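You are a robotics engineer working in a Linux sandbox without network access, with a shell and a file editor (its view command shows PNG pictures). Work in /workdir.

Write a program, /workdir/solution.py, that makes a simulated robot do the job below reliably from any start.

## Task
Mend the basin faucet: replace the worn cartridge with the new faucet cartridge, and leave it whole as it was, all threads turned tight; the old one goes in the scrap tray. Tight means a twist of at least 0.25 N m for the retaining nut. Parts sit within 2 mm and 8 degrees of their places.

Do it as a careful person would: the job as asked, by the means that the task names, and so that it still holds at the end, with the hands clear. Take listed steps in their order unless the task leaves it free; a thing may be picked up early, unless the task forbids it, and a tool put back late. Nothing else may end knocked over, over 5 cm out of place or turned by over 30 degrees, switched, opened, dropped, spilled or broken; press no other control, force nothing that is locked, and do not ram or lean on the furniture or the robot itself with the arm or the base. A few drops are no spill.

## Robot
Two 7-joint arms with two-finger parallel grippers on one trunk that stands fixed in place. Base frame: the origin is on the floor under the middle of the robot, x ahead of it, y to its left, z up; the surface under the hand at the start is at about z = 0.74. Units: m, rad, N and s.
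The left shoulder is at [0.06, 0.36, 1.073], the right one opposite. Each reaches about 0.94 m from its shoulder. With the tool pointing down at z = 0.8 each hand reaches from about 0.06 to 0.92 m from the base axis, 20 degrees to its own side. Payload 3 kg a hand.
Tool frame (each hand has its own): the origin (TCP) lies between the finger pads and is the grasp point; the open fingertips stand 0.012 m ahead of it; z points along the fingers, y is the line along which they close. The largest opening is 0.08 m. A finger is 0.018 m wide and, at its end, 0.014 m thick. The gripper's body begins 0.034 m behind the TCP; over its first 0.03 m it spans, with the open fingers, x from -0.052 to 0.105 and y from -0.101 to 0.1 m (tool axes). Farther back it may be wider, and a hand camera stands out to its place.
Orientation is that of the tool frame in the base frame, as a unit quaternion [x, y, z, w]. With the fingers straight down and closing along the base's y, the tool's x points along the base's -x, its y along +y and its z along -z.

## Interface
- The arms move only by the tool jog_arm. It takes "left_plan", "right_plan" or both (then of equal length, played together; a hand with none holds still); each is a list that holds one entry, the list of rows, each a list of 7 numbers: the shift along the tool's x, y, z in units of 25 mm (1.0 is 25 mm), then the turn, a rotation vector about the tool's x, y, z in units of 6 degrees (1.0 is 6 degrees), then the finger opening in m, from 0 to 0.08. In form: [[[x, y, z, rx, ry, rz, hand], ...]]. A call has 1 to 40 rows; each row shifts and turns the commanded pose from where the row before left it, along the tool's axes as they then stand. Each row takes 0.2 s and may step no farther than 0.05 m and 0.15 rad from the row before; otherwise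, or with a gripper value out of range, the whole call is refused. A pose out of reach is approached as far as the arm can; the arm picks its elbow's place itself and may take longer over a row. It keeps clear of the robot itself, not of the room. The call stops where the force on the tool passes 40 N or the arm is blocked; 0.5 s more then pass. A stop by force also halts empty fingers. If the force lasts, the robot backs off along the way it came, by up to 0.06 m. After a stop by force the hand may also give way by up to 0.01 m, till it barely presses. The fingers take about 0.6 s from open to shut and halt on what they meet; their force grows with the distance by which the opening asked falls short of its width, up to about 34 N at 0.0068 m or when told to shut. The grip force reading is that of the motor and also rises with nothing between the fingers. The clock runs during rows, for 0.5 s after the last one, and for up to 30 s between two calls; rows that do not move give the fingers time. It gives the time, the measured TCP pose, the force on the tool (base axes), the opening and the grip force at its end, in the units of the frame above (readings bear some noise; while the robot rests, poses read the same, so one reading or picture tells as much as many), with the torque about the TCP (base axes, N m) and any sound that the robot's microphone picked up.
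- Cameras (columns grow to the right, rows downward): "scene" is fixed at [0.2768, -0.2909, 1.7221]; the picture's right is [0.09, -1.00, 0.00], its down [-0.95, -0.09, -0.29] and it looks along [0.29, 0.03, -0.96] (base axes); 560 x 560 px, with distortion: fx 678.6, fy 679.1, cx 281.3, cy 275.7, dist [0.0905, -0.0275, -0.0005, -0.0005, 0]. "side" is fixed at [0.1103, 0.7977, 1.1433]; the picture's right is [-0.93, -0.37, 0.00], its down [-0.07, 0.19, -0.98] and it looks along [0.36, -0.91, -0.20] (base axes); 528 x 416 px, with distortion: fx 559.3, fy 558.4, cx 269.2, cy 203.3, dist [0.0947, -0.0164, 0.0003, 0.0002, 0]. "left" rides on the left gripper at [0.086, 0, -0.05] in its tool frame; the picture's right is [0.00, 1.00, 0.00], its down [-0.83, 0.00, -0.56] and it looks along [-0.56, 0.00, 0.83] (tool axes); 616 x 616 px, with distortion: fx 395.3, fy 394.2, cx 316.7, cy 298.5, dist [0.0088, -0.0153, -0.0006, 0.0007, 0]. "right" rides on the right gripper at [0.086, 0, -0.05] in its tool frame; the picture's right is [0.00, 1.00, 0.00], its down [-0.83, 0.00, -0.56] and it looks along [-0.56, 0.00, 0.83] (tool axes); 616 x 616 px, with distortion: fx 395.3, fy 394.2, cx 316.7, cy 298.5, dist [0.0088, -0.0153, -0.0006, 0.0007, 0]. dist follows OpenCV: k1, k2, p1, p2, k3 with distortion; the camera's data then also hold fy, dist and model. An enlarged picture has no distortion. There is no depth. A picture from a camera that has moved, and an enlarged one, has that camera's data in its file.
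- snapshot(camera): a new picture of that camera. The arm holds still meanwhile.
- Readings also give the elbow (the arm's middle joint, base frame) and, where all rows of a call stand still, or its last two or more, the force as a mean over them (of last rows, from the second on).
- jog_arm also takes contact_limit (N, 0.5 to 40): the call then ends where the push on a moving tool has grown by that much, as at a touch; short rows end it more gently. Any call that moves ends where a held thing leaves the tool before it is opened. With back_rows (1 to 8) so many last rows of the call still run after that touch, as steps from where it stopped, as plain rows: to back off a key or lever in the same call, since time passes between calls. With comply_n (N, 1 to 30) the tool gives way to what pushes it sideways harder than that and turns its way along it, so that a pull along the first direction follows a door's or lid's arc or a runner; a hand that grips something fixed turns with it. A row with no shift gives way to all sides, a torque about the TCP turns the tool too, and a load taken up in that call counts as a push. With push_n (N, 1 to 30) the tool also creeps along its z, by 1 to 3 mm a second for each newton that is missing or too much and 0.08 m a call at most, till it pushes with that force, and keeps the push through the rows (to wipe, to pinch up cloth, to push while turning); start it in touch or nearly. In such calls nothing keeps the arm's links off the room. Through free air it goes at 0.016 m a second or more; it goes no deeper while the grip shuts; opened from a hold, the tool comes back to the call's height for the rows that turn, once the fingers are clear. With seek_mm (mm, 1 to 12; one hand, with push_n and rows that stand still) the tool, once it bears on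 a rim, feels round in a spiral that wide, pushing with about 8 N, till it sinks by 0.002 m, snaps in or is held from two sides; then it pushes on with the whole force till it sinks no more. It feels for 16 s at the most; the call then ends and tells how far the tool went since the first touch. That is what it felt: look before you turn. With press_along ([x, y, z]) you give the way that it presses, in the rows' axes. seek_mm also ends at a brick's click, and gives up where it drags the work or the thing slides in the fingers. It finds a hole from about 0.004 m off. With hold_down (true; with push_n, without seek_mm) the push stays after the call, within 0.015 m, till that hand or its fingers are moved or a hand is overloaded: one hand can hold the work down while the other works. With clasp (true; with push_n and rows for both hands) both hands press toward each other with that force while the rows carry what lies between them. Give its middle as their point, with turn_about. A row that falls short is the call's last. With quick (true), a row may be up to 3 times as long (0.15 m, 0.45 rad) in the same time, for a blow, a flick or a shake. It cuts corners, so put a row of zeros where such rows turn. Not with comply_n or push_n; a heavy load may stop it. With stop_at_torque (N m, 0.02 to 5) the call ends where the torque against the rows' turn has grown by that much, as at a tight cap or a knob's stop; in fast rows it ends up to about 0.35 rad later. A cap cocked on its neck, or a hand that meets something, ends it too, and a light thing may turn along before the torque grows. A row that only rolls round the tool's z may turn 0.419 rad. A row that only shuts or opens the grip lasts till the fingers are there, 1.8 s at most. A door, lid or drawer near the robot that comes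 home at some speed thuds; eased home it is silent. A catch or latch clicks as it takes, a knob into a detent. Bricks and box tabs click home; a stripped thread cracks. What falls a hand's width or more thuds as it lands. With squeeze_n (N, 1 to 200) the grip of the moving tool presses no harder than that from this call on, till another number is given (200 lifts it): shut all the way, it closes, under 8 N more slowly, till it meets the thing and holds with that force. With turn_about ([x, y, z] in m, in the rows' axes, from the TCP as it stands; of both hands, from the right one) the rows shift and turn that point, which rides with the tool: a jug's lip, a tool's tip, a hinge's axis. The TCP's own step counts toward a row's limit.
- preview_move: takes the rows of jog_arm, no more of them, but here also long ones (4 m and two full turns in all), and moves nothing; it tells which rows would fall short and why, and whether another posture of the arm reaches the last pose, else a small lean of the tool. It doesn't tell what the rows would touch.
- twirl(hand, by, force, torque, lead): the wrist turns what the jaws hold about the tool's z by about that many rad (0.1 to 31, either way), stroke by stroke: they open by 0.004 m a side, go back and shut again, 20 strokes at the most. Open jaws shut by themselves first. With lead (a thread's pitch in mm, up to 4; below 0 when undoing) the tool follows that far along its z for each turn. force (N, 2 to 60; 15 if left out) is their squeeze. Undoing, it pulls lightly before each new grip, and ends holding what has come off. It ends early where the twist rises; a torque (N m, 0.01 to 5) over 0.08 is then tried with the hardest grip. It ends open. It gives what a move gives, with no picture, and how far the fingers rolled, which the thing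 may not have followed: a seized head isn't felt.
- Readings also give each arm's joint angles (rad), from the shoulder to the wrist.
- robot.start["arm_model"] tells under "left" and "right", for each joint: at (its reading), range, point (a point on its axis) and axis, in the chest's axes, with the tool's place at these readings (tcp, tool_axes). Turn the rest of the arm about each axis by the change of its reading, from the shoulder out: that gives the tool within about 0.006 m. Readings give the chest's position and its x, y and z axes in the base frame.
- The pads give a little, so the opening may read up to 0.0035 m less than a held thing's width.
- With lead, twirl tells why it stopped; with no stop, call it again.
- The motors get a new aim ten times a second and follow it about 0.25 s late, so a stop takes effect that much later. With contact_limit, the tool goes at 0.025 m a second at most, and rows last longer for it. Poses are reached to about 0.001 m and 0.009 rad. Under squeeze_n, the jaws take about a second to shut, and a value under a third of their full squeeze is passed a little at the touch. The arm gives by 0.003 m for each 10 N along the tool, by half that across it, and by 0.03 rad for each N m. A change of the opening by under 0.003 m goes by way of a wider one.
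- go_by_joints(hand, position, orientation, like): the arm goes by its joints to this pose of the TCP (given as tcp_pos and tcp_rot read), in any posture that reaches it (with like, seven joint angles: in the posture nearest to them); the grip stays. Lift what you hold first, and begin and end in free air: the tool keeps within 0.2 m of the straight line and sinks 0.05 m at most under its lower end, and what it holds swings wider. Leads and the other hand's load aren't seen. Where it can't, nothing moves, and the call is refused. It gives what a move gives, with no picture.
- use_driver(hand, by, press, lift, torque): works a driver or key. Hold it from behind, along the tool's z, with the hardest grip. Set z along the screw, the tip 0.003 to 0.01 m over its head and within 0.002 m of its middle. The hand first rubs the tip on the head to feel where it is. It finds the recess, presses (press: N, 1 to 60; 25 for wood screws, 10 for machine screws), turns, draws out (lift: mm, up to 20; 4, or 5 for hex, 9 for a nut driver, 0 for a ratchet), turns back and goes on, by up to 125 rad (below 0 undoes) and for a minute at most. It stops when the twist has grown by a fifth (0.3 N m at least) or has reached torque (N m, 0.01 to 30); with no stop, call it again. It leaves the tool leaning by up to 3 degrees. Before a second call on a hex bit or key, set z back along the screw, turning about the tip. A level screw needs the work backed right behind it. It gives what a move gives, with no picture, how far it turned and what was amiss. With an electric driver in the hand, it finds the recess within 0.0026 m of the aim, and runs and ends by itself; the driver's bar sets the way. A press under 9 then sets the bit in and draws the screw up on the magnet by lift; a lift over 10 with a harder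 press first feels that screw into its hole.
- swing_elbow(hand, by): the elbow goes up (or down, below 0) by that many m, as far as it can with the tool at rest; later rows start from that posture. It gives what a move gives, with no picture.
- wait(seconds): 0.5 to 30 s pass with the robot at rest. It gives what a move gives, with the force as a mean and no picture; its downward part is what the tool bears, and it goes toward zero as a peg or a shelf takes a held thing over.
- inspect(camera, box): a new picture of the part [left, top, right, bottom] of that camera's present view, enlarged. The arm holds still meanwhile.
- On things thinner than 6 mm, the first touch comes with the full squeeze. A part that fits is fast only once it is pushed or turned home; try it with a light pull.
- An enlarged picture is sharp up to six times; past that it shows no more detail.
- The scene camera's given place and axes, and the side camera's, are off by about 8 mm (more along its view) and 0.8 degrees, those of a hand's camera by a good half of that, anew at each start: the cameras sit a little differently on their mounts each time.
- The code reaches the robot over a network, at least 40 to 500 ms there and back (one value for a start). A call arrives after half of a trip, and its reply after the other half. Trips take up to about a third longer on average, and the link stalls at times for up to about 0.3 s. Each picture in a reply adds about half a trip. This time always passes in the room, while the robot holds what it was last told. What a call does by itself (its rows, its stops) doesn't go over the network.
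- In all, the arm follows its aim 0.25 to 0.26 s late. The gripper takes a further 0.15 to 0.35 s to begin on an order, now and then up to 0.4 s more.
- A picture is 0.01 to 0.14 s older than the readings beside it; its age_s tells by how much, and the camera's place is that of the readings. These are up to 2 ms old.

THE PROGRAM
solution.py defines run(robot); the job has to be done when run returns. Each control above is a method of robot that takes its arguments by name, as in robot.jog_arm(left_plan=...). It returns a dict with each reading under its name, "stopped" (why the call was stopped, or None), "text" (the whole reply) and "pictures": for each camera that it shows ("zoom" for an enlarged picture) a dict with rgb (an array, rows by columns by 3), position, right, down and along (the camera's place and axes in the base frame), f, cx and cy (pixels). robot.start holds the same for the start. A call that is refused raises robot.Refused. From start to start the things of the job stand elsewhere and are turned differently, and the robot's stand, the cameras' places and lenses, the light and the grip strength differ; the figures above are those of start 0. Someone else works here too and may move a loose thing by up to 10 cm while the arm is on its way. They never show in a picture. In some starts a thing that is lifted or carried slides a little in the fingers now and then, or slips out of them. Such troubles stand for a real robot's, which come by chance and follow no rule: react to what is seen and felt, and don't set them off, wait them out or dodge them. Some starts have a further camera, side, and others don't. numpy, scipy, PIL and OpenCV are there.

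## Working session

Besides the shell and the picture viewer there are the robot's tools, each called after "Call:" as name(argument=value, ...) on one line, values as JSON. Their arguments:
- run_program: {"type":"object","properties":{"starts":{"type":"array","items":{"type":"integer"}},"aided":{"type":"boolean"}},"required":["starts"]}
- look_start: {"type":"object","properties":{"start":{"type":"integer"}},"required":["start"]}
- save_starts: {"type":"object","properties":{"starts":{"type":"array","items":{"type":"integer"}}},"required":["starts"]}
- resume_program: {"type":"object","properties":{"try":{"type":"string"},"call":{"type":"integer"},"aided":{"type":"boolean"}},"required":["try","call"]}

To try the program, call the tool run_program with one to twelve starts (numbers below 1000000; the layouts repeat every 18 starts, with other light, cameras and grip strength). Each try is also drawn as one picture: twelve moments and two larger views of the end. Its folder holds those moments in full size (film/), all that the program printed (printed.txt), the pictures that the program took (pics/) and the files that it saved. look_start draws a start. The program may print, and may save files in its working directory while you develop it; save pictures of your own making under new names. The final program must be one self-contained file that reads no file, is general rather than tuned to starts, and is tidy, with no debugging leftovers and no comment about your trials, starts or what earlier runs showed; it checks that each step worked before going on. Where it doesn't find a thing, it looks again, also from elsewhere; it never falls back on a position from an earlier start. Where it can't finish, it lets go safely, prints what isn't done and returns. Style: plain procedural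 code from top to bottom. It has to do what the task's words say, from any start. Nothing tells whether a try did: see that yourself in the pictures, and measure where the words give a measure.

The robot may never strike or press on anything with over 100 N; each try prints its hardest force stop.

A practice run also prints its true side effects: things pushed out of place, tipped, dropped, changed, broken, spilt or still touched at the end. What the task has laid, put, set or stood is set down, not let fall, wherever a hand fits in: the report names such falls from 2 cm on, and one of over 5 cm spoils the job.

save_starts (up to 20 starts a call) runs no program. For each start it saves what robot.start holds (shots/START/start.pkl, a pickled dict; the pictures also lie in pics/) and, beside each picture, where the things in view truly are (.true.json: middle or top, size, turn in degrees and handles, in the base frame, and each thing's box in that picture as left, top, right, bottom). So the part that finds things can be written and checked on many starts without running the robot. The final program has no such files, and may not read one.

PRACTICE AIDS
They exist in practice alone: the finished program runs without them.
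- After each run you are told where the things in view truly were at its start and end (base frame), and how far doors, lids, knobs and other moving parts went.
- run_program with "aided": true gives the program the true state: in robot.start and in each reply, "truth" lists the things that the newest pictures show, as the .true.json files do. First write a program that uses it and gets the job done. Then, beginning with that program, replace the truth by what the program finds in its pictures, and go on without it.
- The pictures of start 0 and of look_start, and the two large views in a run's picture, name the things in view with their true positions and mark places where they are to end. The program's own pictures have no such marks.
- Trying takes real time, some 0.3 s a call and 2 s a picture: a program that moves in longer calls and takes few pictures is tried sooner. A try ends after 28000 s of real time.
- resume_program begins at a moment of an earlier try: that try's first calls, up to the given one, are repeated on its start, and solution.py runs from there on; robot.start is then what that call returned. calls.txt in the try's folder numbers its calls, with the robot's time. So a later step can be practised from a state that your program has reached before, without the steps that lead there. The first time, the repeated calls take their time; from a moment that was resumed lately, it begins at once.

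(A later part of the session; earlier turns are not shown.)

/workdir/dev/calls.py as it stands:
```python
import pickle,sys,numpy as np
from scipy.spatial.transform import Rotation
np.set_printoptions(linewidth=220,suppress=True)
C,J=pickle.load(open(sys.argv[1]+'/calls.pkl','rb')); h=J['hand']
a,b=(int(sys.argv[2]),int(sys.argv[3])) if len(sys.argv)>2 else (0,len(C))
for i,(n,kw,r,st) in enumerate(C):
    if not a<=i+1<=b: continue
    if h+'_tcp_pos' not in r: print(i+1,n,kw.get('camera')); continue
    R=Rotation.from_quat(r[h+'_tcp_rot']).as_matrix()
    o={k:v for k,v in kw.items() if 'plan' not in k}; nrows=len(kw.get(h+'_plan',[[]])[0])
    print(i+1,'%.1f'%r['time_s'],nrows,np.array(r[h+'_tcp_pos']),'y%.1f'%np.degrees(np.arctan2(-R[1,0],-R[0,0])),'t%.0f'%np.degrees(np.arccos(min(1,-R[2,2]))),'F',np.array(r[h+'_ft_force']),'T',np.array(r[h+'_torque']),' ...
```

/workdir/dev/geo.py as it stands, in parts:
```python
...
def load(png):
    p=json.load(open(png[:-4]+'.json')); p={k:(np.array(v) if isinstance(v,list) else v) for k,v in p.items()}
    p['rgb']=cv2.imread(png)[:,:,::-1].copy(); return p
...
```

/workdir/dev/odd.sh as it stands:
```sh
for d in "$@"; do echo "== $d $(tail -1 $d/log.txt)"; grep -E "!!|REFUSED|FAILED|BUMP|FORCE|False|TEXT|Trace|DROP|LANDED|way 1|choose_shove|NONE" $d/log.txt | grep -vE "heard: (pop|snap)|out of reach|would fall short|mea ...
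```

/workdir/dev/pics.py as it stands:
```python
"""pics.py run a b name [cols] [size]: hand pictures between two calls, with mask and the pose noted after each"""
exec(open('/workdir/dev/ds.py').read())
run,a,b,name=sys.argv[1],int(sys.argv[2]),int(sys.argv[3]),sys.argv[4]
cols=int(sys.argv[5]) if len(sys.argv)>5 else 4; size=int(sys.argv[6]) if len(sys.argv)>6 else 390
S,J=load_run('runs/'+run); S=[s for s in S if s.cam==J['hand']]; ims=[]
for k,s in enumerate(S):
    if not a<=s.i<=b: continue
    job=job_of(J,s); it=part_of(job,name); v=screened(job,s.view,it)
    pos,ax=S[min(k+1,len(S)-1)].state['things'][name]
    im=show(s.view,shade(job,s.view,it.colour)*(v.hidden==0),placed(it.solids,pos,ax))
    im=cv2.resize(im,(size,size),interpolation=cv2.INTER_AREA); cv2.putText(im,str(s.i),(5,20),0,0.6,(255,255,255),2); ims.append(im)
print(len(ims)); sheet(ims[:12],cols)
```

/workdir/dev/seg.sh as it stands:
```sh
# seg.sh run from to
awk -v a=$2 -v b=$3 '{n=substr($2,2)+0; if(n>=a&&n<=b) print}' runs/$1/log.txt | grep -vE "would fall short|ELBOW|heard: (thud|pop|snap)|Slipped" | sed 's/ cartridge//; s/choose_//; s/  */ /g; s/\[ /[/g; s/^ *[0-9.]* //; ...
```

Call:
run_program(starts=[386,387,388,389,390,391,392,393,394,395,396,397], aided=true)

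```text
start 386: the program ran to its end; ended at 538 s after 249 calls; force stops 0; side effects: none; picture: runs/064_start386/film.png
truly, at the start (base frame, m): faucet cartridge middle [0.426, -0.355, 0.773], turned 138.0 degrees; retaining nut middle [0.59, -0.32, 0.839], turned -90.0 degrees; faucet lever middle [0.559, -0.32, 0.88], turned -90.0 degrees; worn cartridge middle [0.588, -0.32, 0.843], turned -90.0 degrees; scrap tray top [0.625, -0.13, 0.744], turned -87.0 degrees; number zero tile middle [0.475, 0.017, 0.789], turned -90.0 degrees; number three tile middle [0.475, 0.058, 0.789], turned -90.0 degrees; number nine tile middle [0.475, 0.099, 0.789], turned -90.0 degrees; number one tile middle [0.475, 0.14, 0.789], turned -90.0 degrees; number six tile middle [0.475, 0.181, 0.789], turned -90.0 degrees; tile holder middle [0.475, 0.14, 0.754], turned -90.0 degrees; number zero tile middle [0.475, 0.222, 0.789], turned -90.0 degrees; scrap tray middle [0.625, -0.13, 0.757], turned -87.0 degrees; measuring jug middle [0.17, -0.773, 1.02], turned 180.0 degrees; oak number board middle [0.6, 0.14, 0.757], turned -90.0 degrees; number eight tile middle [0.475, 0.263, 0.789], turned -90.0 degrees
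truly, at the end (base frame, m): faucet cartridge middle [0.589, -0.32, 0.843], turned -90.0 degrees; retaining nut middle [0.59, -0.32, 0.839], turned -65.0 degrees; faucet lever middle [0.559, -0.32, 0.88], turned -90.0 degrees; worn cartridge middle [0.623, -0.13, 0.777], turned -86.0 degrees; scrap tray top [0.625, -0.13, 0.744], turned -87.0 degrees; leaflet middle [0.818, -0.351, 0.873], turned -94.0 degrees; scrap tray middle [0.625, -0.13, 0.757], turned -87.0 degrees; number nine tile middle [0.475, 0.099, 0.789], turned -90.0 degrees; number one tile middle [0.475, 0.14, 0.789], turned -90.0 degrees; number three tile middle [0.475, 0.058, 0.789], turned -90.0 degrees; number six tile middle [0.475, 0.181, 0.789], turned -90.0 degrees; number zero tile middle [0.475, 0.017, 0.789], turned -90.0 degrees; number zero tile middle [0.475, 0.222, 0.789], turned -90.0 degrees; number eight tile middle [0.475, 0.263, 0.789], turned -90.0 degrees; tile holder middle [0.475, 0.14, 0.754], turned -90.0 degrees

start 387: the program ran to its end; ended at 495 s after 266 calls; force stops 0; side effects: none; picture: runs/064_start387/film.png
truly, at the start (base frame, m): faucet cartridge middle [0.43, -0.19, 0.773], turned -34.0 degrees; retaining nut middle [0.54, -0.32, 0.839], turned -90.0 degrees; faucet lever middle [0.509, -0.32, 0.88], turned -90.0 degrees; worn cartridge middle [0.538, -0.32, 0.843], turned -90.0 degrees; scrap tray top [0.575, -0.13, 0.744], turned -87.0 degrees; number zero tile middle [0.425, 0.017, 0.789], turned -90.0 degrees; number three tile middle [0.425, 0.058, 0.789], turned -90.0 degrees; number nine tile middle [0.425, 0.099, 0.789], turned -90.0 degrees; number one tile middle [0.425, 0.14, 0.789], turned -90.0 degrees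; scrap tray middle [0.575, -0.13, 0.757], turned -87.0 degrees; number six tile middle [0.425, 0.181, 0.789], turned -90.0 degrees; oak number board middle [0.55, 0.14, 0.757], turned -90.0 degrees; tile holder middle [0.425, 0.14, 0.754], turned -90.0 degrees; measuring jug middle [0.12, -0.773, 1.02], turned 180.0 degrees; number zero tile middle [0.425, 0.222, 0.789], turned -90.0 degrees; number eight tile middle [0.425, 0.263, 0.789], turned -90.0 degrees
truly, at the end (base frame, m): faucet cartridge middle [0.538, -0.32, 0.843], turned -90.0 degrees; retaining nut middle [0.54, -0.32, 0.839], turned -80.0 degrees; faucet lever middle [0.509, -0.32, 0.88], turned -90.0 degrees; worn cartridge middle [0.574, -0.131, 0.777], turned -93.0 degrees; scrap tray top [0.575, -0.13, 0.744], turned -87.0 degrees; leaflet middle [0.764, -0.386, 0.873], turned -87.0 degrees; scrap tray middle [0.575, -0.13, 0.757], turned -87.0 degrees; number one tile middle [0.425, 0.14, 0.789], turned -90.0 degrees; number nine tile middle [0.425, 0.099, 0.789], turned -90.0 degrees; number six tile middle [0.425, 0.181, 0.789], turned -90.0 degrees; number three tile middle [0.425, 0.058, 0.789], turned -90.0 degrees; number zero tile middle [0.425, 0.222, 0.789], turned -90.0 degrees; number zero tile middle [0.425, 0.017, 0.789], turned -90.0 degrees; number eight tile middle [0.425, 0.263, 0.789], turned -90.0 degrees; tile holder middle [0.425, 0.14, 0.754], turned -90.0 degrees

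start 388: the program ran to its end; ended at 513 s after 281 calls; force stops 2, the hardest at 40 N; side effects: none; picture: runs/064_start388/film.png
truly, at the start (base frame, m): faucet cartridge middle [0.383, -0.191, 0.773], turned 162.0 degrees; retaining nut middle [0.54, -0.32, 0.839], turned -90.0 degrees; faucet lever middle [0.509, -0.32, 0.88], turned -90.0 degrees; worn cartridge middle [0.538, -0.32, 0.843], turned -90.0 degrees; scrap tray top [0.534, -0.123, 0.744], turned 48.0 degrees; number zero tile middle [0.425, 0.017, 0.789], turned -90.0 degrees; number three tile middle [0.425, 0.058, 0.789], turned -90.0 degrees; measuring jug middle [0.12, -0.773, 1.02], turned 180.0 degrees; number nine tile middle [0.425, 0.099, 0.789], turned -90.0 degrees; number one tile middle [0.425, 0.14, 0.789], turned -90.0 degrees; number six tile middle [0.425, 0.181, 0.789], turned -90.0 degrees; scrap tray middle [0.534, -0.123, 0.757], turned 48.0 degrees; oak number board middle [0.55, 0.14, 0.757], turned -90.0 degrees; tile holder middle [0.425, 0.14, 0.754], turned -90.0 degrees; number zero tile middle [0.425, 0.222, 0.789], turned -90.0 degrees; number eight tile middle [0.425, 0.263, 0.789], turned -90.0 degrees
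truly, at the end (base frame, m): faucet cartridge middle [0.538, -0.32, 0.843], turned -90.0 degrees; retaining nut middle [0.54, -0.32, 0.839], turned -91.0 degrees; faucet lever middle [0.509, -0.32, 0.88], turned -90.0 degrees; worn cartridge middle [0.532, -0.123, 0.777], turned -93.0 degrees; scrap tray top [0.534, -0.123, 0.744], turned 48.0 degrees; leaflet middle [0.777, -0.431, 0.873], turned -91.0 degrees; scrap tray middle [0.534, -0.123, 0.757], turned 48.0 degrees; number one tile middle [0.425, 0.14, 0.789], turned -90.0 degrees; number six tile middle [0.425, 0.181, 0.789], turned -90.0 degrees; number nine tile middle [0.425, 0.099, 0.789], turned -90.0 degrees; number zero tile middle [0.425, 0.222, 0.789], turned -90.0 degrees; number three tile middle [0.425, 0.058, 0.789], turned -90.0 degrees; number eight tile middle [0.425, 0.263, 0.789], turned -90.0 degrees; number zero tile middle [0.425, 0.017, 0.789], turned -90.0 degrees; tile holder middle [0.425, 0.14, 0.754], turned -90.0 degrees

start 389: the program ran to its end; ended at 533 s after 261 calls; force stops 0; side effects: none; picture: runs/064_start389/film.png
truly, at the start (base frame, m): faucet cartridge middle [0.496, -0.187, 0.773], turned -179.0 degrees; retaining nut middle [0.64, -0.32, 0.839], turned -90.0 degrees; faucet lever middle [0.609, -0.32, 0.88], turned -90.0 degrees; worn cartridge middle [0.638, -0.32, 0.843], turned -90.0 degrees; scrap tray top [0.675, -0.13, 0.744], turned -87.0 degrees; number zero tile middle [0.525, 0.017, 0.789], turned -90.0 degrees; number three tile middle [0.525, 0.058, 0.789], turned -90.0 degrees; number nine tile middle [0.525, 0.099, 0.789], turned -90.0 degrees; number one tile middle [0.525, 0.14, 0.789], turned -90.0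 degrees; number six tile middle [0.525, 0.181, 0.789], turned -90.0 degrees; oak number board middle [0.65, 0.14, 0.757], turned -90.0 degrees; number zero tile middle [0.525, 0.222, 0.789], turned -90.0 degrees; tile holder middle [0.525, 0.14, 0.754], turned -90.0 degrees; scrap tray middle [0.675, -0.13, 0.757], turned -87.0 degrees; number eight tile middle [0.525, 0.263, 0.789], turned -90.0 degrees; measuring jug middle [0.22, -0.773, 1.02], turned 180.0 degrees
truly, at the end (base frame, m): faucet cartridge middle [0.638, -0.32, 0.843], turned -91.0 degrees; retaining nut middle [0.64, -0.32, 0.839], turned -87.0 degrees; faucet lever middle [0.609, -0.32, 0.88], turned -90.0 degrees; worn cartridge middle [0.673, -0.131, 0.777], turned -94.0 degrees; scrap tray top [0.675, -0.13, 0.744], turned -87.0 degrees; leaflet middle [0.88, -0.367, 0.873], turned -94.0 degrees; scrap tray middle [0.675, -0.13, 0.757], turned -87.0 degrees; number six tile middle [0.525, 0.181, 0.789], turned -90.0 degrees; number zero tile middle [0.525, 0.222, 0.789], turned -90.0 degrees; number one tile middle [0.525, 0.14, 0.789], turned -90.0 degrees; number eight tile middle [0.525, 0.263, 0.789], turned -90.0 degrees; number nine tile middle [0.525, 0.099, 0.789], turned -90.0 degrees; number zero tile middle [0.525, 0.017, 0.789], turned -90.0 degrees; number three tile middle [0.525, 0.058, 0.789], turned -90.0 degrees; tile holder middle [0.525, 0.14, 0.754], turned -90.0 degrees

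start 390: the program ran to its end; ended at 675 s after 290 calls; force stops 0; side effects: none; picture: runs/064_start390/film.png
truly, at the start (base frame, m): faucet cartridge middle [0.424, -0.241, 0.773], turned -109.0 degrees; retaining nut middle [0.54, -0.32, 0.839], turned -90.0 degrees; faucet lever middle [0.509, -0.32, 0.88], turned -90.0 degrees; worn cartridge middle [0.538, -0.32, 0.843], turned -90.0 degrees; scrap tray top [0.477, -0.097, 0.744], turned 10.0 degrees; number zero tile middle [0.425, 0.017, 0.789], turned -90.0 degrees; number three tile middle [0.425, 0.058, 0.789], turned -90.0 degrees; scrap tray middle [0.477, -0.097, 0.757], turned 10.0 degrees; number nine tile middle [0.425, 0.099, 0.789], turned -90.0 degrees; oak number board middle [0.55, 0.14, 0.757], turned -90.0 degrees; number one tile middle [0.425, 0.14, 0.789], turned -90.0 degrees; leaflet middle [0.764, -0.368, 0.873], turned -88.0 degrees; number six tile middle [0.425, 0.181, 0.789], turned -90.0 degrees; tile holder middle [0.425, 0.14, 0.754], turned -90.0 degrees
truly, at the end (base frame, m): faucet cartridge middle [0.539, -0.32, 0.843], turned -90.0 degrees; retaining nut middle [0.54, -0.32, 0.839], turned -78.0 degrees; faucet lever middle [0.439, -0.325, 0.756], turned -84.0 degrees; worn cartridge middle [0.475, -0.098, 0.777], turned -94.0 degrees; scrap tray top [0.477, -0.097, 0.744], turned 10.0 degrees; leaflet middle [0.787, -0.359, 0.873], turned -93.0 degrees; scrap tray middle [0.477, -0.097, 0.757], turned 10.0 degrees; number six tile middle [0.425, 0.181, 0.789], turned -90.0 degrees; number one tile middle [0.425, 0.14, 0.789], turned -90.0 degrees; number zero tile middle [0.425, 0.222, 0.789], turned -90.0 degrees; number nine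 tile middle [0.425, 0.099, 0.789], turned -90.0 degrees; number three tile middle [0.425, 0.058, 0.789], turned -90.0 degrees; number zero tile middle [0.425, 0.017, 0.789], turned -90.0 degrees; tile holder middle [0.425, 0.14, 0.754], turned -90.0 degrees
Stopped: GiveUp('the lever was not found')
Not done: press the lever on

start 391: the program ran to its end; ended at 679 s after 296 calls; force stops 1, the hardest at 40 N; side effects: none; picture: runs/064_start391/film.png
truly, at the start (base frame, m): faucet cartridge middle [0.402, -0.034, 0.773], turned -76.0 degrees; retaining nut middle [0.59, -0.32, 0.839], turned -90.0 degrees; faucet lever middle [0.559, -0.32, 0.88], turned -90.0 degrees; worn cartridge middle [0.588, -0.32, 0.843], turned -90.0 degrees; scrap tray top [0.553, -0.141, 0.744], turned -97.0 degrees; number zero tile middle [0.475, 0.017, 0.789], turned -90.0 degrees; number three tile middle [0.475, 0.058, 0.789], turned -90.0 degrees; measuring jug middle [0.17, -0.773, 1.02], turned 180.0 degrees; number nine tile middle [0.475, 0.099, 0.789], turned -90.0 degrees; number one tile middle [0.475, 0.14, 0.789], turned -90.0 degrees; number six tile middle [0.475, 0.181, 0.789], turned -90.0 degrees; scrap tray middle [0.553, -0.141, 0.757], turned -97.0 degrees; tile holder middle [0.475, 0.14, 0.754], turned -90.0 degrees; number zero tile middle [0.475, 0.222, 0.789], turned -90.0 degrees; oak number board middle [0.6, 0.14, 0.757], turned -90.0 degrees
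truly, at the end (base frame, m): faucet cartridge middle [0.589, -0.32, 0.843], turned -90.0 degrees; retaining nut middle [0.59, -0.32, 0.839], turned -3.0 degrees; faucet lever middle [0.559, -0.32, 0.88], turned -90.0 degrees; worn cartridge middle [0.551, -0.141, 0.777], turned -92.0 degrees; scrap tray top [0.553, -0.141, 0.744], turned -98.0 degrees; leaflet middle [0.781, -0.242, 0.873], turned -102.0 degrees; scrap tray middle [0.553, -0.141, 0.757], turned -98.0 degrees; number one tile middle [0.475, 0.14, 0.789], turned -90.0 degrees; number nine tile middle [0.475, 0.099, 0.789], turned -90.0 degrees; number six tile middle [0.475, 0.181, 0.789], turned -90.0 degrees; number three tile middle [0.475, 0.058, 0.789], turned -90.0 degrees; number zero tile middle [0.475, 0.222, 0.789], turned -90.0 degrees; number zero tile middle [0.475, 0.017, 0.789], turned -90.0 degrees; number eight tile middle [0.475, 0.263, 0.789], turned -90.0 degrees; tile holder middle [0.475, 0.14, 0.754], turned -90.0 degrees

start 392: the program ran to its end; ended at 526 s after 254 calls; force stops 0; side effects: none; picture: runs/064_start392/film.png
truly, at the start (base frame, m): faucet cartridge middle [0.434, -0.18, 0.773], turned -111.0 degrees; retaining nut middle [0.54, -0.32, 0.839], turned -90.0 degrees; faucet lever middle [0.509, -0.32, 0.88], turned -90.0 degrees; worn cartridge middle [0.538, -0.32, 0.843], turned -90.0 degrees; scrap tray top [0.575, -0.13, 0.744], turned -87.0 degrees; number zero tile middle [0.425, 0.017, 0.789], turned -90.0 degrees; number three tile middle [0.425, 0.058, 0.789], turned -90.0 degrees; oak number board middle [0.55, 0.14, 0.757], turned -90.0 degrees; number nine tile middle [0.425, 0.099, 0.789], turned -90.0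 degrees; scrap tray middle [0.575, -0.13, 0.757], turned -87.0 degrees; number one tile middle [0.425, 0.14, 0.789], turned -90.0 degrees; number six tile middle [0.425, 0.181, 0.789], turned -90.0 degrees; leaflet middle [0.769, -0.346, 0.873], turned -88.0 degrees; tile holder middle [0.425, 0.14, 0.754], turned -90.0 degrees; number zero tile middle [0.425, 0.222, 0.789], turned -90.0 degrees; number eight tile middle [0.425, 0.263, 0.789], turned -90.0 degrees
truly, at the end (base frame, m): faucet cartridge middle [0.538, -0.32, 0.843], turned -91.0 degrees; retaining nut middle [0.54, -0.32, 0.839], turned -90.0 degrees; faucet lever middle [0.509, -0.32, 0.88], turned -90.0 degrees; worn cartridge middle [0.573, -0.13, 0.777], turned -88.0 degrees; scrap tray top [0.575, -0.13, 0.744], turned -87.0 degrees; leaflet middle [0.769, -0.346, 0.873], turned -88.0 degrees; scrap tray middle [0.575, -0.13, 0.757], turned -87.0 degrees; number six tile middle [0.425, 0.181, 0.789], turned -90.0 degrees; number zero tile middle [0.425, 0.222, 0.789], turned -90.0 degrees; number one tile middle [0.425, 0.14, 0.789], turned -90.0 degrees; number eight tile middle [0.425, 0.263, 0.789], turned -90.0 degrees; number nine tile middle [0.425, 0.099, 0.789], turned -90.0 degrees; number three tile middle [0.425, 0.058, 0.789], turned -90.0 degrees; number zero tile middle [0.425, 0.017, 0.789], turned -90.0 degrees; tile holder middle [0.425, 0.14, 0.754], turned -90.0 degrees

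start 393: the program ran to its end; ended at 703 s after 358 calls; force stops 0; side effects: none; picture: runs/064_start393/film.png
truly, at the start (base frame, m): faucet cartridge middle [0.542, -0.157, 0.773], turned -107.0 degrees; retaining nut middle [0.64, -0.32, 0.839], turned -90.0 degrees; faucet lever middle [0.609, -0.32, 0.88], turned -90.0 degrees; worn cartridge middle [0.638, -0.32, 0.843], turned -90.0 degrees; scrap tray top [0.675, -0.13, 0.744], turned -87.0 degrees; number three tile middle [0.525, 0.058, 0.789], turned -90.0 degrees; number zero tile middle [0.525, 0.017, 0.789], turned -90.0 degrees; number nine tile middle [0.525, 0.099, 0.789], turned -90.0 degrees; number one tile middle [0.525, 0.14, 0.789], turned -90.0 degrees; oak number board middle [0.65, 0.14, 0.757], turned -90.0 degrees; number six tile middle [0.525, 0.181, 0.789], turned -90.0 degrees; tile holder middle [0.525, 0.14, 0.754], turned -90.0 degrees; number zero tile middle [0.525, 0.222, 0.789], turned -90.0 degrees; scrap tray middle [0.675, -0.13, 0.757], turned -87.0 degrees; number eight tile middle [0.525, 0.263, 0.789], turned -90.0 degrees; leaflet middle [0.858, -0.193, 0.873], turned -90.0 degrees
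truly, at the end (base frame, m): faucet cartridge middle [0.638, -0.32, 0.843], turned -90.0 degrees; retaining nut middle [0.64, -0.32, 0.839], turned -84.0 degrees; faucet lever middle [0.609, -0.32, 0.88], turned -90.0 degrees; worn cartridge middle [0.674, -0.131, 0.777], turned -94.0 degrees; scrap tray top [0.676, -0.13, 0.744], turned -87.0 degrees; leaflet middle [0.858, -0.193, 0.873], turned -90.0 degrees; scrap tray middle [0.676, -0.13, 0.757], turned -87.0 degrees; number zero tile middle [0.525, 0.222, 0.789], turned -90.0 degrees; number six tile middle [0.525, 0.181, 0.789], turned -90.0 degrees; number eight tile middle [0.525, 0.263, 0.789], turned -90.0 degrees; number one tile middle [0.525, 0.14, 0.789], turned -90.0 degrees; number nine tile middle [0.525, 0.099, 0.789], turned -90.0 degrees; number zero tile middle [0.525, 0.017, 0.789], turned -90.0 degrees; number three tile middle [0.525, 0.058, 0.789], turned -90.0 degrees; tile holder middle [0.525, 0.14, 0.754], turned -90.0 degrees

start 394: the program ran to its end; ended at 531 s after 249 calls; force stops 0; side effects: none; picture: runs/064_start394/film.png
truly, at the start (base frame, m): faucet cartridge middle [0.468, -0.193, 0.773], turned 168.0 degrees; retaining nut middle [0.64, -0.32, 0.839], turned -90.0 degrees; faucet lever middle [0.609, -0.32, 0.88], turned -90.0 degrees; worn cartridge middle [0.638, -0.32, 0.843], turned -90.0 degrees; scrap tray top [0.623, -0.132, 0.744], turned -89.0 degrees; number zero tile middle [0.525, 0.017, 0.789], turned -90.0 degrees; number three tile middle [0.525, 0.058, 0.789], turned -90.0 degrees; number nine tile middle [0.525, 0.099, 0.789], turned -90.0 degrees; number one tile middle [0.525, 0.14, 0.789], turned -90.0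 degrees; oak number board middle [0.65, 0.14, 0.757], turned -90.0 degrees; scrap tray middle [0.623, -0.132, 0.757], turned -89.0 degrees; tile holder middle [0.525, 0.14, 0.754], turned -90.0 degrees; measuring jug middle [0.22, -0.773, 1.02], turned 180.0 degrees
truly, at the end (base frame, m): faucet cartridge middle [0.638, -0.32, 0.843], turned -90.0 degrees; retaining nut middle [0.64, -0.32, 0.839], turned -71.0 degrees; faucet lever middle [0.609, -0.32, 0.88], turned -90.0 degrees; worn cartridge middle [0.622, -0.133, 0.777], turned -86.0 degrees; scrap tray top [0.623, -0.132, 0.744], turned -89.0 degrees; leaflet middle [0.818, -0.422, 0.873], turned -91.0 degrees; scrap tray middle [0.623, -0.132, 0.757], turned -89.0 degrees; number one tile middle [0.525, 0.14, 0.789], turned -90.0 degrees; number nine tile middle [0.525, 0.099, 0.789], turned -90.0 degrees; number zero tile middle [0.525, 0.017, 0.789], turned -90.0 degrees; number three tile middle [0.525, 0.058, 0.789], turned -90.0 degrees; tile holder middle [0.525, 0.14, 0.754], turned -90.0 degrees

start 395: the program ran to its end; ended at 530 s after 276 calls; force stops 2, the hardest at 40 N; side effects: none; picture: runs/064_start395/film.png
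truly, at the start (base frame, m): faucet cartridge middle [0.471, -0.378, 0.773], turned 175.0 degrees; retaining nut middle [0.54, -0.32, 0.839], turned -90.0 degrees; faucet lever middle [0.509, -0.32, 0.88], turned -90.0 degrees; worn cartridge middle [0.538, -0.32, 0.843], turned -90.0 degrees; scrap tray top [0.575, -0.13, 0.744], turned -87.0 degrees; scrap tray middle [0.575, -0.13, 0.757], turned -87.0 degrees; number zero tile middle [0.425, 0.017, 0.789], turned -90.0 degrees; number three tile middle [0.425, 0.058, 0.789], turned -90.0 degrees; leaflet middle [0.775, -0.224, 0.873], turned -93.0 degrees; number nine tile middle [0.425, 0.099, 0.789], turned -90.0 degrees; oak number board middle [0.55, 0.14, 0.757], turned -90.0 degrees; tile holder middle [0.425, 0.14, 0.754], turned -90.0 degrees; measuring jug middle [0.12, -0.773, 1.02], turned 180.0 degrees; number zero tile middle [0.425, 0.222, 0.789], turned -90.0 degrees
truly, at the end (base frame, m): faucet cartridge middle [0.538, -0.321, 0.843], turned -90.0 degrees; retaining nut middle [0.54, -0.32, 0.839], turned -86.0 degrees; faucet lever middle [0.509, -0.32, 0.88], turned -90.0 degrees; worn cartridge middle [0.574, -0.131, 0.777], turned -93.0 degrees; scrap tray top [0.575, -0.13, 0.744], turned -87.0 degrees; leaflet middle [0.775, -0.224, 0.873], turned -93.0 degrees; scrap tray middle [0.575, -0.13, 0.757], turned -87.0 degrees; number six tile middle [0.425, 0.181, 0.789], turned -90.0 degrees; number one tile middle [0.425, 0.14, 0.789], turned -90.0 degrees; number zero tile middle [0.425, 0.222, 0.789], turned -90.0 degrees; number nine tile middle [0.425, 0.099, 0.789], turned -90.0 degrees; number three tile middle [0.425, 0.058, 0.789], turned -90.0 degrees; number zero tile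 middle [0.425, 0.017, 0.789], turned -90.0 degrees; tile holder middle [0.425, 0.14, 0.754], turned -90.0 degrees

start 396: the program ran to its end; ended at 527 s after 255 calls; force stops 0; side effects: none; picture: runs/064_start396/film.png
truly, at the start (base frame, m): faucet cartridge middle [0.546, -0.277, 0.773], turned -152.0 degrees; retaining nut middle [0.64, -0.32, 0.839], turned -90.0 degrees; faucet lever middle [0.609, -0.32, 0.88], turned -90.0 degrees; worn cartridge middle [0.638, -0.32, 0.843], turned -90.0 degrees; scrap tray top [0.554, -0.123, 0.744], turned -123.0 degrees; number zero tile middle [0.525, 0.017, 0.789], turned -90.0 degrees; number three tile middle [0.525, 0.058, 0.789], turned -90.0 degrees; number nine tile middle [0.525, 0.099, 0.789], turned -90.0 degrees; number one tile middle [0.525, 0.14, 0.789], turned -90.0 degrees; scrap tray middle [0.554, -0.123, 0.757], turned -123.0 degrees; number six tile middle [0.525, 0.181, 0.789], turned -90.0 degrees; tile holder middle [0.525, 0.14, 0.754], turned -90.0 degrees; measuring jug middle [0.22, -0.773, 1.02], turned 180.0 degrees; oak number board middle [0.65, 0.14, 0.757], turned -90.0 degrees; number zero tile middle [0.525, 0.222, 0.789], turned -90.0 degrees
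truly, at the end (base frame, m): faucet cartridge middle [0.638, -0.32, 0.843], turned -90.0 degrees; retaining nut middle [0.64, -0.32, 0.839], turned -86.0 degrees; faucet lever middle [0.609, -0.32, 0.88], turned -90.0 degrees; worn cartridge middle [0.552, -0.124, 0.777], turned -95.0 degrees; scrap tray top [0.554, -0.123, 0.744], turned -123.0 degrees; leaflet middle [0.834, -0.388, 0.873], turned -95.0 degrees; scrap tray middle [0.554, -0.123, 0.757], turned -123.0 degrees; number one tile middle [0.525, 0.14, 0.789], turned -90.0 degrees; number six tile middle [0.525, 0.181, 0.789], turned -90.0 degrees; number nine tile middle [0.525, 0.099, 0.789], turned -90.0 degrees; number zero tile middle [0.525, 0.222, 0.789], turned -90.0 degrees; number zero tile middle [0.525, 0.017, 0.789], turned -90.0 degrees; number three tile middle [0.525, 0.058, 0.789], turned -90.0 degrees; tile holder middle [0.525, 0.14, 0.754], turned -90.0 degrees

start 397: the program ran to its end; ended at 130 s after 65 calls; force stops 0; side effects: tap lever on the floor; picture: runs/064_start397/film.png
truly, at the start (base frame, m): faucet cartridge middle [0.685, 0.191, 0.773], turned 175.0 degrees; retaining nut middle [0.75, 0.297, 0.839], turned -45.0 degrees; faucet lever middle [0.728, 0.275, 0.88], turned -45.0 degrees; worn cartridge middle [0.748, 0.296, 0.843], turned -45.0 degrees; scrap tray top [0.64, 0.456, 0.744], turned -42.0 degrees; measuring jug middle [0.773, -0.32, 1.02], turned -135.0 degrees; number zero tile middle [0.43, 0.454, 0.789], turned -45.0 degrees; number three tile middle [0.401, 0.483, 0.789], turned -45.0 degrees; number nine tile middle [0.372, 0.512, 0.789], turned -45.0 degrees; number one tile middle [0.343, 0.541, 0.789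], turned -45.0 degrees; number six tile middle [0.314, 0.57, 0.789], turned -45.0 degrees; tile holder middle [0.343, 0.541, 0.754], turned -45.0 degrees; number zero tile middle [0.285, 0.599, 0.789], turned -45.0 degrees; number eight tile middle [0.256, 0.628, 0.789], turned -45.0 degrees
truly, at the end (base frame, m): faucet cartridge middle [0.685, 0.191, 0.773], turned 175.0 degrees; retaining nut middle [0.75, 0.297, 0.839], turned -45.0 degrees; faucet lever middle [0.358, 0.568, 0.016], turned -177.0 degrees; worn cartridge middle [0.748, 0.296, 0.843], turned -45.0 degrees; scrap tray top [0.64, 0.457, 0.744], turned -42.0 degrees; scrap tray middle [0.64, 0.457, 0.757], turned -42.0 degrees; leaflet middle [0.931, 0.456, 0.873], turned -44.0 degrees; number zero tile middle [0.43, 0.454, 0.789], turned -45.0 degrees; number three tile middle [0.401, 0.483, 0.789], turned -45.0 degrees; oak number board middle [0.431, 0.629, 0.757], turned -45.0 degrees; number nine tile middle [0.372, 0.512, 0.789], turned -45.0 degrees; spares tub lid middle [0.582, -0.511, 1.054], turned -135.0 degrees; number one tile middle [0.343, 0.541, 0.789], turned -45.0 degrees; spares tub middle [0.582, -0.511, 0.998], turned -135.0 degrees; tile holder middle [0.343, 0.541, 0.754], turned -45.0 degrees
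Stopped: GiveUp('the lever was not found')
Not done: take the lever off; take the nut off; put the worn cartridge in the scrap tray; put the new cartridge in; screw the nut tight; press the lever on
```

```bash
cd /workdir && sh dev/odd.sh runs/064_*
```

```text
== runs/064_start386  538.0 #249 END
== runs/064_start387  494.5 #266 END
== runs/064_start388  513.2 #281 END
#136 check_place False new at [157.1 -128.3 0. ] y-108 t0 ERR [-25.5 -62. -0.1] y-4.4 truetilt 0
#136 take_loose FAILED
#153 glide BUMP : the arm was blocked (forearm on something outside); the commanded pose is now 
#219 FORCE stopped in row 4 (right hand): the force on the tool passed its limit at 40 N (t
#225 FORCE stopped in row 4 (right hand): the force on the tool passed its limit at 40 N (t
== runs/064_start389  532.6 #261 END
== runs/064_start390  675.2 #290 END
#53 measure_lever FAILED
#59 grip yaw -75 pitch -23 way 1 cost 4.03
#67 take_loose FAILED
#71 grip NONE
#73 shove at [0.072 0.051 0.019] yaw 90 pitch 34 way [0. -0.02 0. ] 
#78 take_loose FAILED
#84 grip NONE
#85 shove at [0.093 0.047 0.019] yaw -90 pitch -34 way [-0.008 -0.018 0. ] 
#90 take_loose FAILED
#95 grip NONE
#96 shove at [0.105 0.047 0.019] yaw -90 pitch -34 way [-0.008 -0.018 0. ] 
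#101 take_loose FAILED
#267 grip NONE
#269 shove at [0.07 -0.054 0.019] yaw 90 pitch -34 way [0. 0.02 0. ] 
#274 take_loose FAILED
#288 !! find GiveUp('the lever was not found')
#288 !! bring GiveUp('the lever was not found')
Stopped: GiveUp('the lever was not found')
Not done: press the lever on
== runs/064_start391  679.0 #296 END
#44 FORCE stopped in row 20 (right hand): the force on the tool passed its limit at 40 N (
#44 !! glide Slipped()
#94 !! lift Slipped()
#117 !! lift Slipped()
#173 check_place False new at [185.1 -287.1 0. ] y14 t0 ERR [-29.9 57.4 -0.1] y-3.2 truetilt 0
#173 take_loose FAILED
== runs/064_start392  525.6 #254 END
== runs/064_start393  703.1 #358 END
#163 !! glide Slipped()
#163 !! lower_into_place Slipped()
#247 !! glide Slipped()
#247 !! lower_into_place Slipped()
#267 lower_into_place False
#270 !! glide Slipped()
#286 lower_into_place False
#307 lower_into_place False
== runs/064_start394  530.5 #249 END
== runs/064_start395  529.8 #276 END
#135 check_place False new at [69.4 59.8 0. ] y-95 t0 ERR [66.1 -17.7 -0.2] y7.5 truetilt 0
#135 take_loose FAILED
#149 !! lift Slipped()
#193 FORCE stopped in row 19 (right hand): the force on the tool passed its limit at 40 N (
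#212 FORCE stopped in row 1 (right hand): the force on the tool passed its limit at 40 N (t
== runs/064_start396  526.7 #255 END
== runs/064_start397  130.3 #65 END
#40 !! glide Slipped()
#44 measure_lever FAILED
#44 find_on_faucet False lever at [0. 0. 124.] y0 t0 ERR [389.7 -239.9 863.6] y131.9 truetilt 0
#63 !! find GiveUp('the lever was not found')
#63 !! bring GiveUp('the lever was not found')
Stopped: GiveUp('the lever was not found')
Not done: take the lever off; take the nut off; put the worn cartridge in the scrap tray; put the new cartridge in; screw the nut tight; press the lever on
```

```bash
cd /workdir && sh dev/seg.sh 064_start390 36 125 130 | grep -v "out of reach"; sh dev/seg.sh 064_start390 255 290 130 | grep -v "out of reach"; echo; python dev/calls.py runs/064_start390 39 49 | cut -c1-190; echo; sh dev/seg.sh 064_start397 36 44; python dev/calls.py runs/064_start397 37 41 | cut -c1-230;  echo; sh dev/seg.sh 064_start391 36 60; python dev/calls.py runs/064_start391 41 45 | cut -c1-230
```

```text
#39 set_down [0.072 0.088 0.012] yaw 66 pitch 0
#43 measure_held False lever at [71. 87.6 24.8] y66 t1 ERR [0.5 1.1 -0.4] y-0.4 T1 inhand [-0. 0. 5.]
#53 measure_lever FAILED
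#55 find lever at [107. 57.8 25.7] y-135 t176 ERR [-37.1 -48.4 25.5] y177.5 T0
#59 grip yaw -75 pitch -23 way 1 cost 4.03
#61 check_place True lever at [107. 57.8 25.7] y-135 t176 ERR [-37.1 -48.4 25.5] y177.5 T0
#67 take_loose FAILED
#71 find lever at [71.5 -5.2 25.7] y60 t176 ERR [0.6 1.7 25.5] y0.6 T0
#71 grip NONE
#73 shove at [0.072 0.051 0.019] yaw 90 pitch 34 way [0. -0.02 0. ] 
#78 take_loose FAILED
#84 find lever at [73.8 -5.2 25.7] y41 t176 ERR [-2. -6.2 25.5] y-3.3 T0
#84 grip NONE
#85 shove at [0.093 0.047 0.019] yaw -90 pitch -34 way [-0.008 -0.018 0. ] 
#90 take_loose FAILED
#95 find lever at [70.8 -24.9 21. ] y114 t90 ERR [-0.7 10.1 20.8] y81.4 T0
#95 grip NONE
#96 shove at [0.105 0.047 0.019] yaw -90 pitch -34 way [-0.008 -0.018 0. ] 
#101 take_loose FAILED
#109 find lever at [70.1 -15.5 0. ] y35 t0 ERR [-0.4 -0. -0.2] y7.0 T0
#109 bring DONE lever
#256 do_up_nut True
#259 find_on_faucet True nut at [-0.4 -0. 86.7] y-0 t0 ERR [0.5 0. -0.2] y-12.0 T0
#259 bring DONE nut
#267 find lever at [69.9 -15.4 0. ] y36 t0 ERR [-0.2 -0.1 -0.2] y7.7 T0
#267 grip NONE
#269 shove at [0.07 -0.054 0.019] yaw 90 pitch -34 way [0. 0.02 0. ] 
#274 take_loose FAILED
#288 !! find GiveUp('the lever was not found')
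#288 !! bring GiveUp('the lever was not found')
#290 END

39 preview_move None
40 69.1 0 [ 0.5401 -0.3201  0.895 ] y-0.0 t0 F [-0.5 -0.4 -1. ] T [ 0.04  0.01 -0.02] w 0.0419 E [ 0.18 -0.35  1.38] {'hand': 'right', 'position': [0.5400490625240901, -0.3196117493214531, 0
41 76.2 23 [ 0.489  -0.3807  0.8598] y46.3 t0 F [-0.1  0.4 -0.5] T [ 0.04 -0.01  0.03] w 0.0419 E [ 0.17 -0.36  1.38] {'contact_limit': 8} 
42 82.9 22 [ 0.4691 -0.4076  0.7699] y65.7 t0 F [ 0.  -0.1 -1.3] T [ 0.   -0.04 -0.01] w 0.0419 E [ 0.24 -0.38  1.35] {'contact_limit': 8} 
43 snapshot right
44 85.3 8 [ 0.4676 -0.407   0.7552] y65.7 t0 F [-0.3 -0.9 -0.9] T [0.03 0.01 0.  ] w 0.0419 E [ 0.25 -0.38  1.33] {'contact_limit': 4.0} 
45 86.3 1 [ 0.4678 -0.407   0.7549] y65.7 t0 F [ 0.  -0.1  0.8] T [ 0.   -0.01 -0.02] w 0.0637 E [ 0.25 -0.38  1.33]  
46 88.4 7 [ 0.4682 -0.407   0.7994] y65.7 t0 F [ 0.2  0.4 -0.7] T [-0.01  0.   -0.02] w 0.0637 E [ 0.22 -0.38  1.36]  
47 91.8 14 [ 0.5186 -0.369   0.9222] y36.3 t20 F [-0.4 -0.2 -0.3] T [ 0.02 -0.03  0.01] w 0.0798 E [ 0.18 -0.36  1.38]  
48 snapshot right
49 snapshot right

#39 set_down [0.091 -0.09 0.012] yaw -14 pitch 0
#43 TEXT ['left hand out of reach, approached as far as the arm can: row 9 (row 9: the arm is stretched; short by 0.013 
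#44 measure_lever FAILED
#44 find_on_faucet False lever at [0. 0. 124.] y0 t0 ERR [389.7 -239.9 863.6] y131.9 T0
37 72.5 1 [0.7499 0.2973 0.87  ] y44.7 t0 F [ 1.6 -1.   0.3] T [ 0.01 -0.03  0.  ] w 0.0418 E [0.32 0.32 1.27]  
38 74.5 6 [0.7492 0.2982 0.8946] y44.7 t0 F [ 0.1  0.7 -1. ] T [-0.01 -0.04 -0.04] w 0.0418 E [0.31 0.32 1.28]  
39 preview_move None
40 82.9 22 [0.7073 0.297  0.9066] y25.5 t0 F [-0.8  0.3  0.1] T [-0.03 -0.03  0.01] w 0.0336 E [0.28 0.33 1.31] {'contact_limit': 8} stopped in row 8 (left hand): the held thing left the tool; the comman
41 84.3 1 [0.7074 0.2969 0.9066] y25.5 t0 F [ 0.5  0.4 -0.5] T [ 0.   -0.02  0.03] w 0.0637 E [0.28 0.33 1.31]  

#41 set_down [0.08 0.088 0.012] yaw 68 pitch 0
#44 FORCE stopped in row 20 (right hand): the force on the tool passed its limit at 40 N (
#56 find lever at [80.1 91.5 -0.2] y70 t0 ERR [-0.1 0.3 -0.6] y0.5 T0
#56 bring DONE lever
41 preview_move None
42 87.4 0 [ 0.5898 -0.3194  0.8951] y0.3 t0 F [ 0.6 -0.5 -1.2] T [-0.03 -0.01 -0.03] w 0.0416 E [ 0.21 -0.33  1.36] {'hand': 'right', 'position': [0.5900625974094134, -0.3196852238013437, 0.894912617635918], 'like': [0.24399206871
43 94.6 21 [ 0.5354 -0.38    0.8598] y46.9 t0 F [ 0.4  0.4 -1.2] T [-0.02  0.02  0.01] w 0.0416 E [ 0.19 -0.36  1.37] {'contact_limit': 8} 
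44 101.4 20 [ 0.5124 -0.408   0.7747] y67.7 t0 F [-0.2  0.7 -0.9] T [-0.03  0.01  0.  ] w 0.0316 E [ 0.26 -0.37  1.33] {'contact_limit': 8} stopped in row 20 (right hand): the force on the tool passed its limit
45 102.7 1 [ 0.5113 -0.4084  0.7744] y67.7 t0 F [ 0.1 -1.   0. ] T [0.02 0.   0.  ] w 0.0642 E [ 0.26 -0.37  1.33]  
```

```bash
cd /workdir && python dev/pics.py 064_start390 41 84 lever 4 400
```

```text
16
```

View /tmp/m.png

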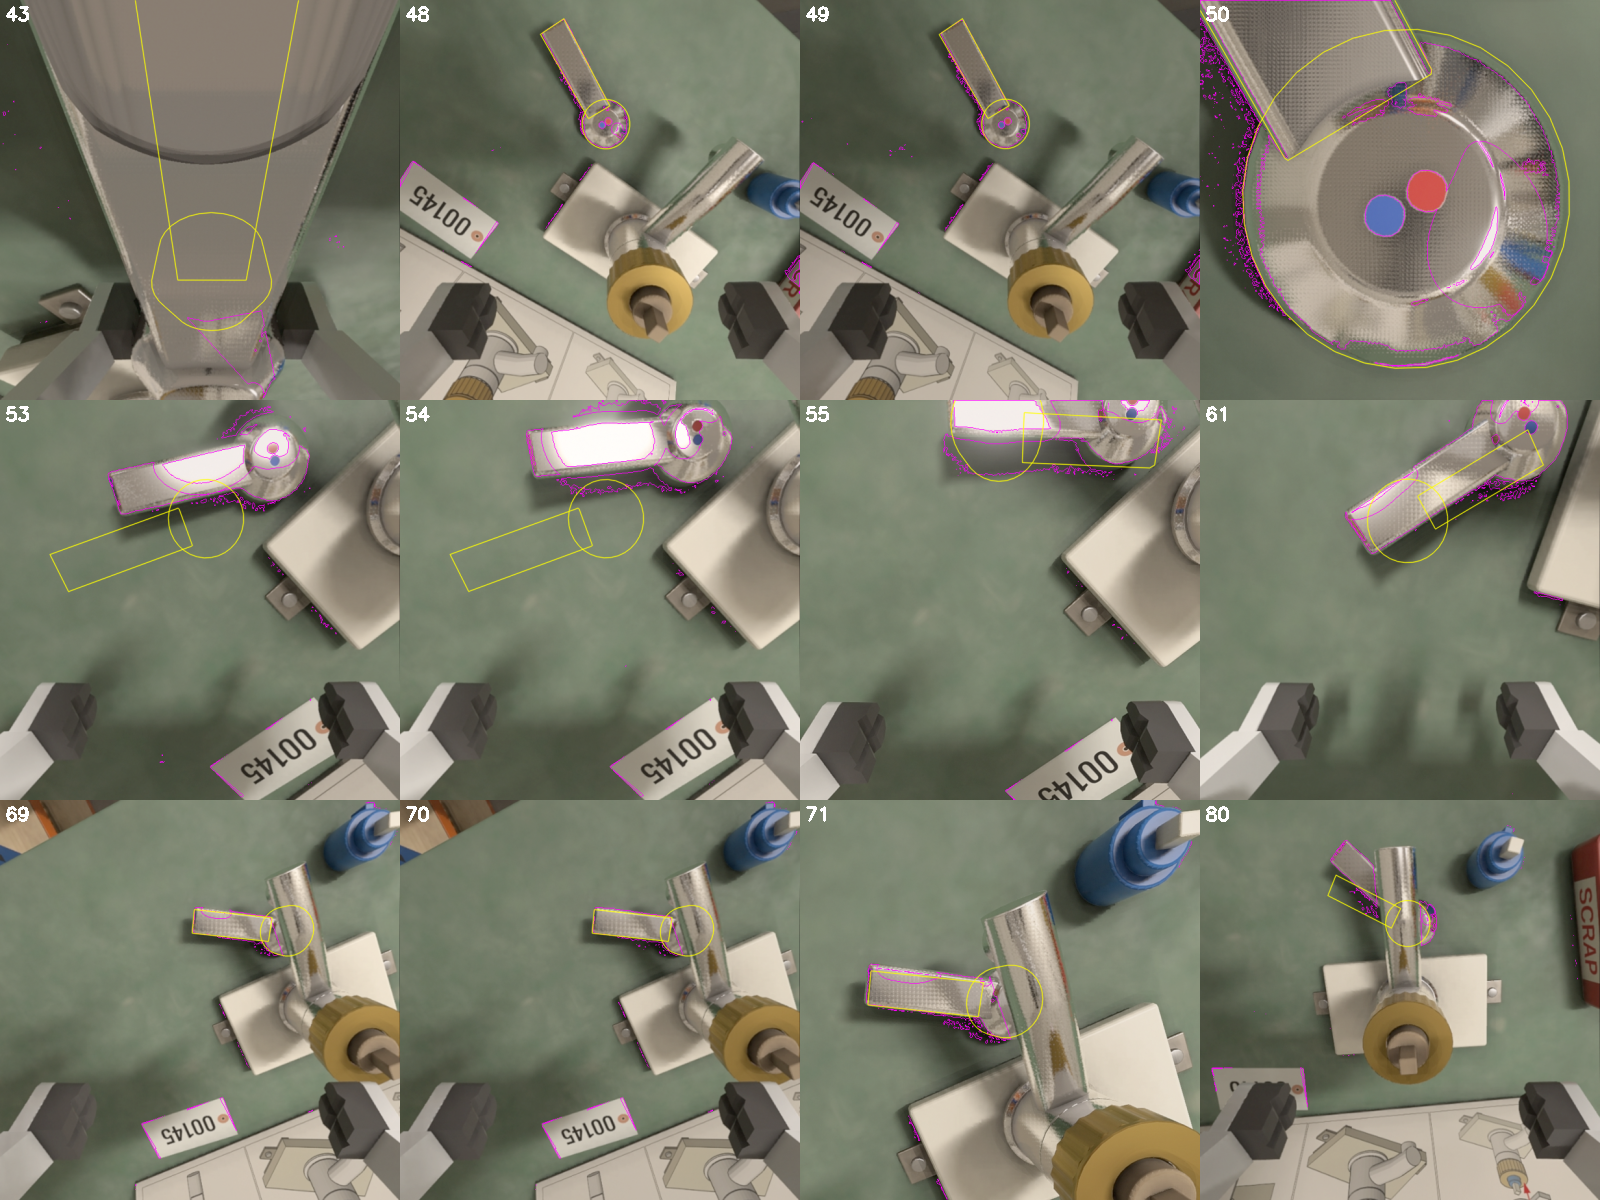

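```bash
cd /workdir && cat > dev/leaf.py <<'E'
import pickle,numpy as np,glob,sys
for d in sys.argv[1:]:
    try: C,J=pickle.load(open(d+'/calls.pkl','rb'))
    except Exception: continue
    last=None
    for i,(n,kw,r,st) in enumerate(C):
        for t in r.get('truth') or []:
            if t['name']=='leaflet' and r.get('pictures') and 'centre' in t:
                c=np.array(t['centre'])
                if last is not None and np.linalg.norm(c-last[1])>0.0015: print(d,last[0],i+1,(c-last[1]).round(3),c)
                last=i+1,c
E
python dev/leaf.py runs/05[2-9]_* runs/064_*
```

```text
runs/057_start351 51 54 [0.03  0.015 0.003] [ 0.794 -0.371  0.876]
runs/057_start351 54 56 [-0.005  0.    -0.003] [ 0.789 -0.371  0.873]
runs/057_start352 374 376 [0.023 0.006 0.007] [ 0.8   -0.425  0.88 ]
runs/057_start352 376 378 [-0.005 -0.001 -0.004] [ 0.795 -0.426  0.876]
runs/057_start352 378 380 [-0.005  0.    -0.003] [ 0.79  -0.426  0.873]
runs/057_start355 447 450 [ 0.039 -0.026  0.   ] [ 0.82  -0.268  0.873]
runs/057_start355 539 548 [0.001 0.012 0.   ] [ 0.822 -0.257  0.873]
runs/057_start356 50 53 [0.017 0.008 0.   ] [ 0.786 -0.338  0.873]
runs/059_start370 142 146 [ 0.003 -0.003  0.   ] [ 0.78  -0.434  0.873]
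runs/064_start390 276 278 [0.023 0.009 0.   ] [ 0.787 -0.359  0.873]
```

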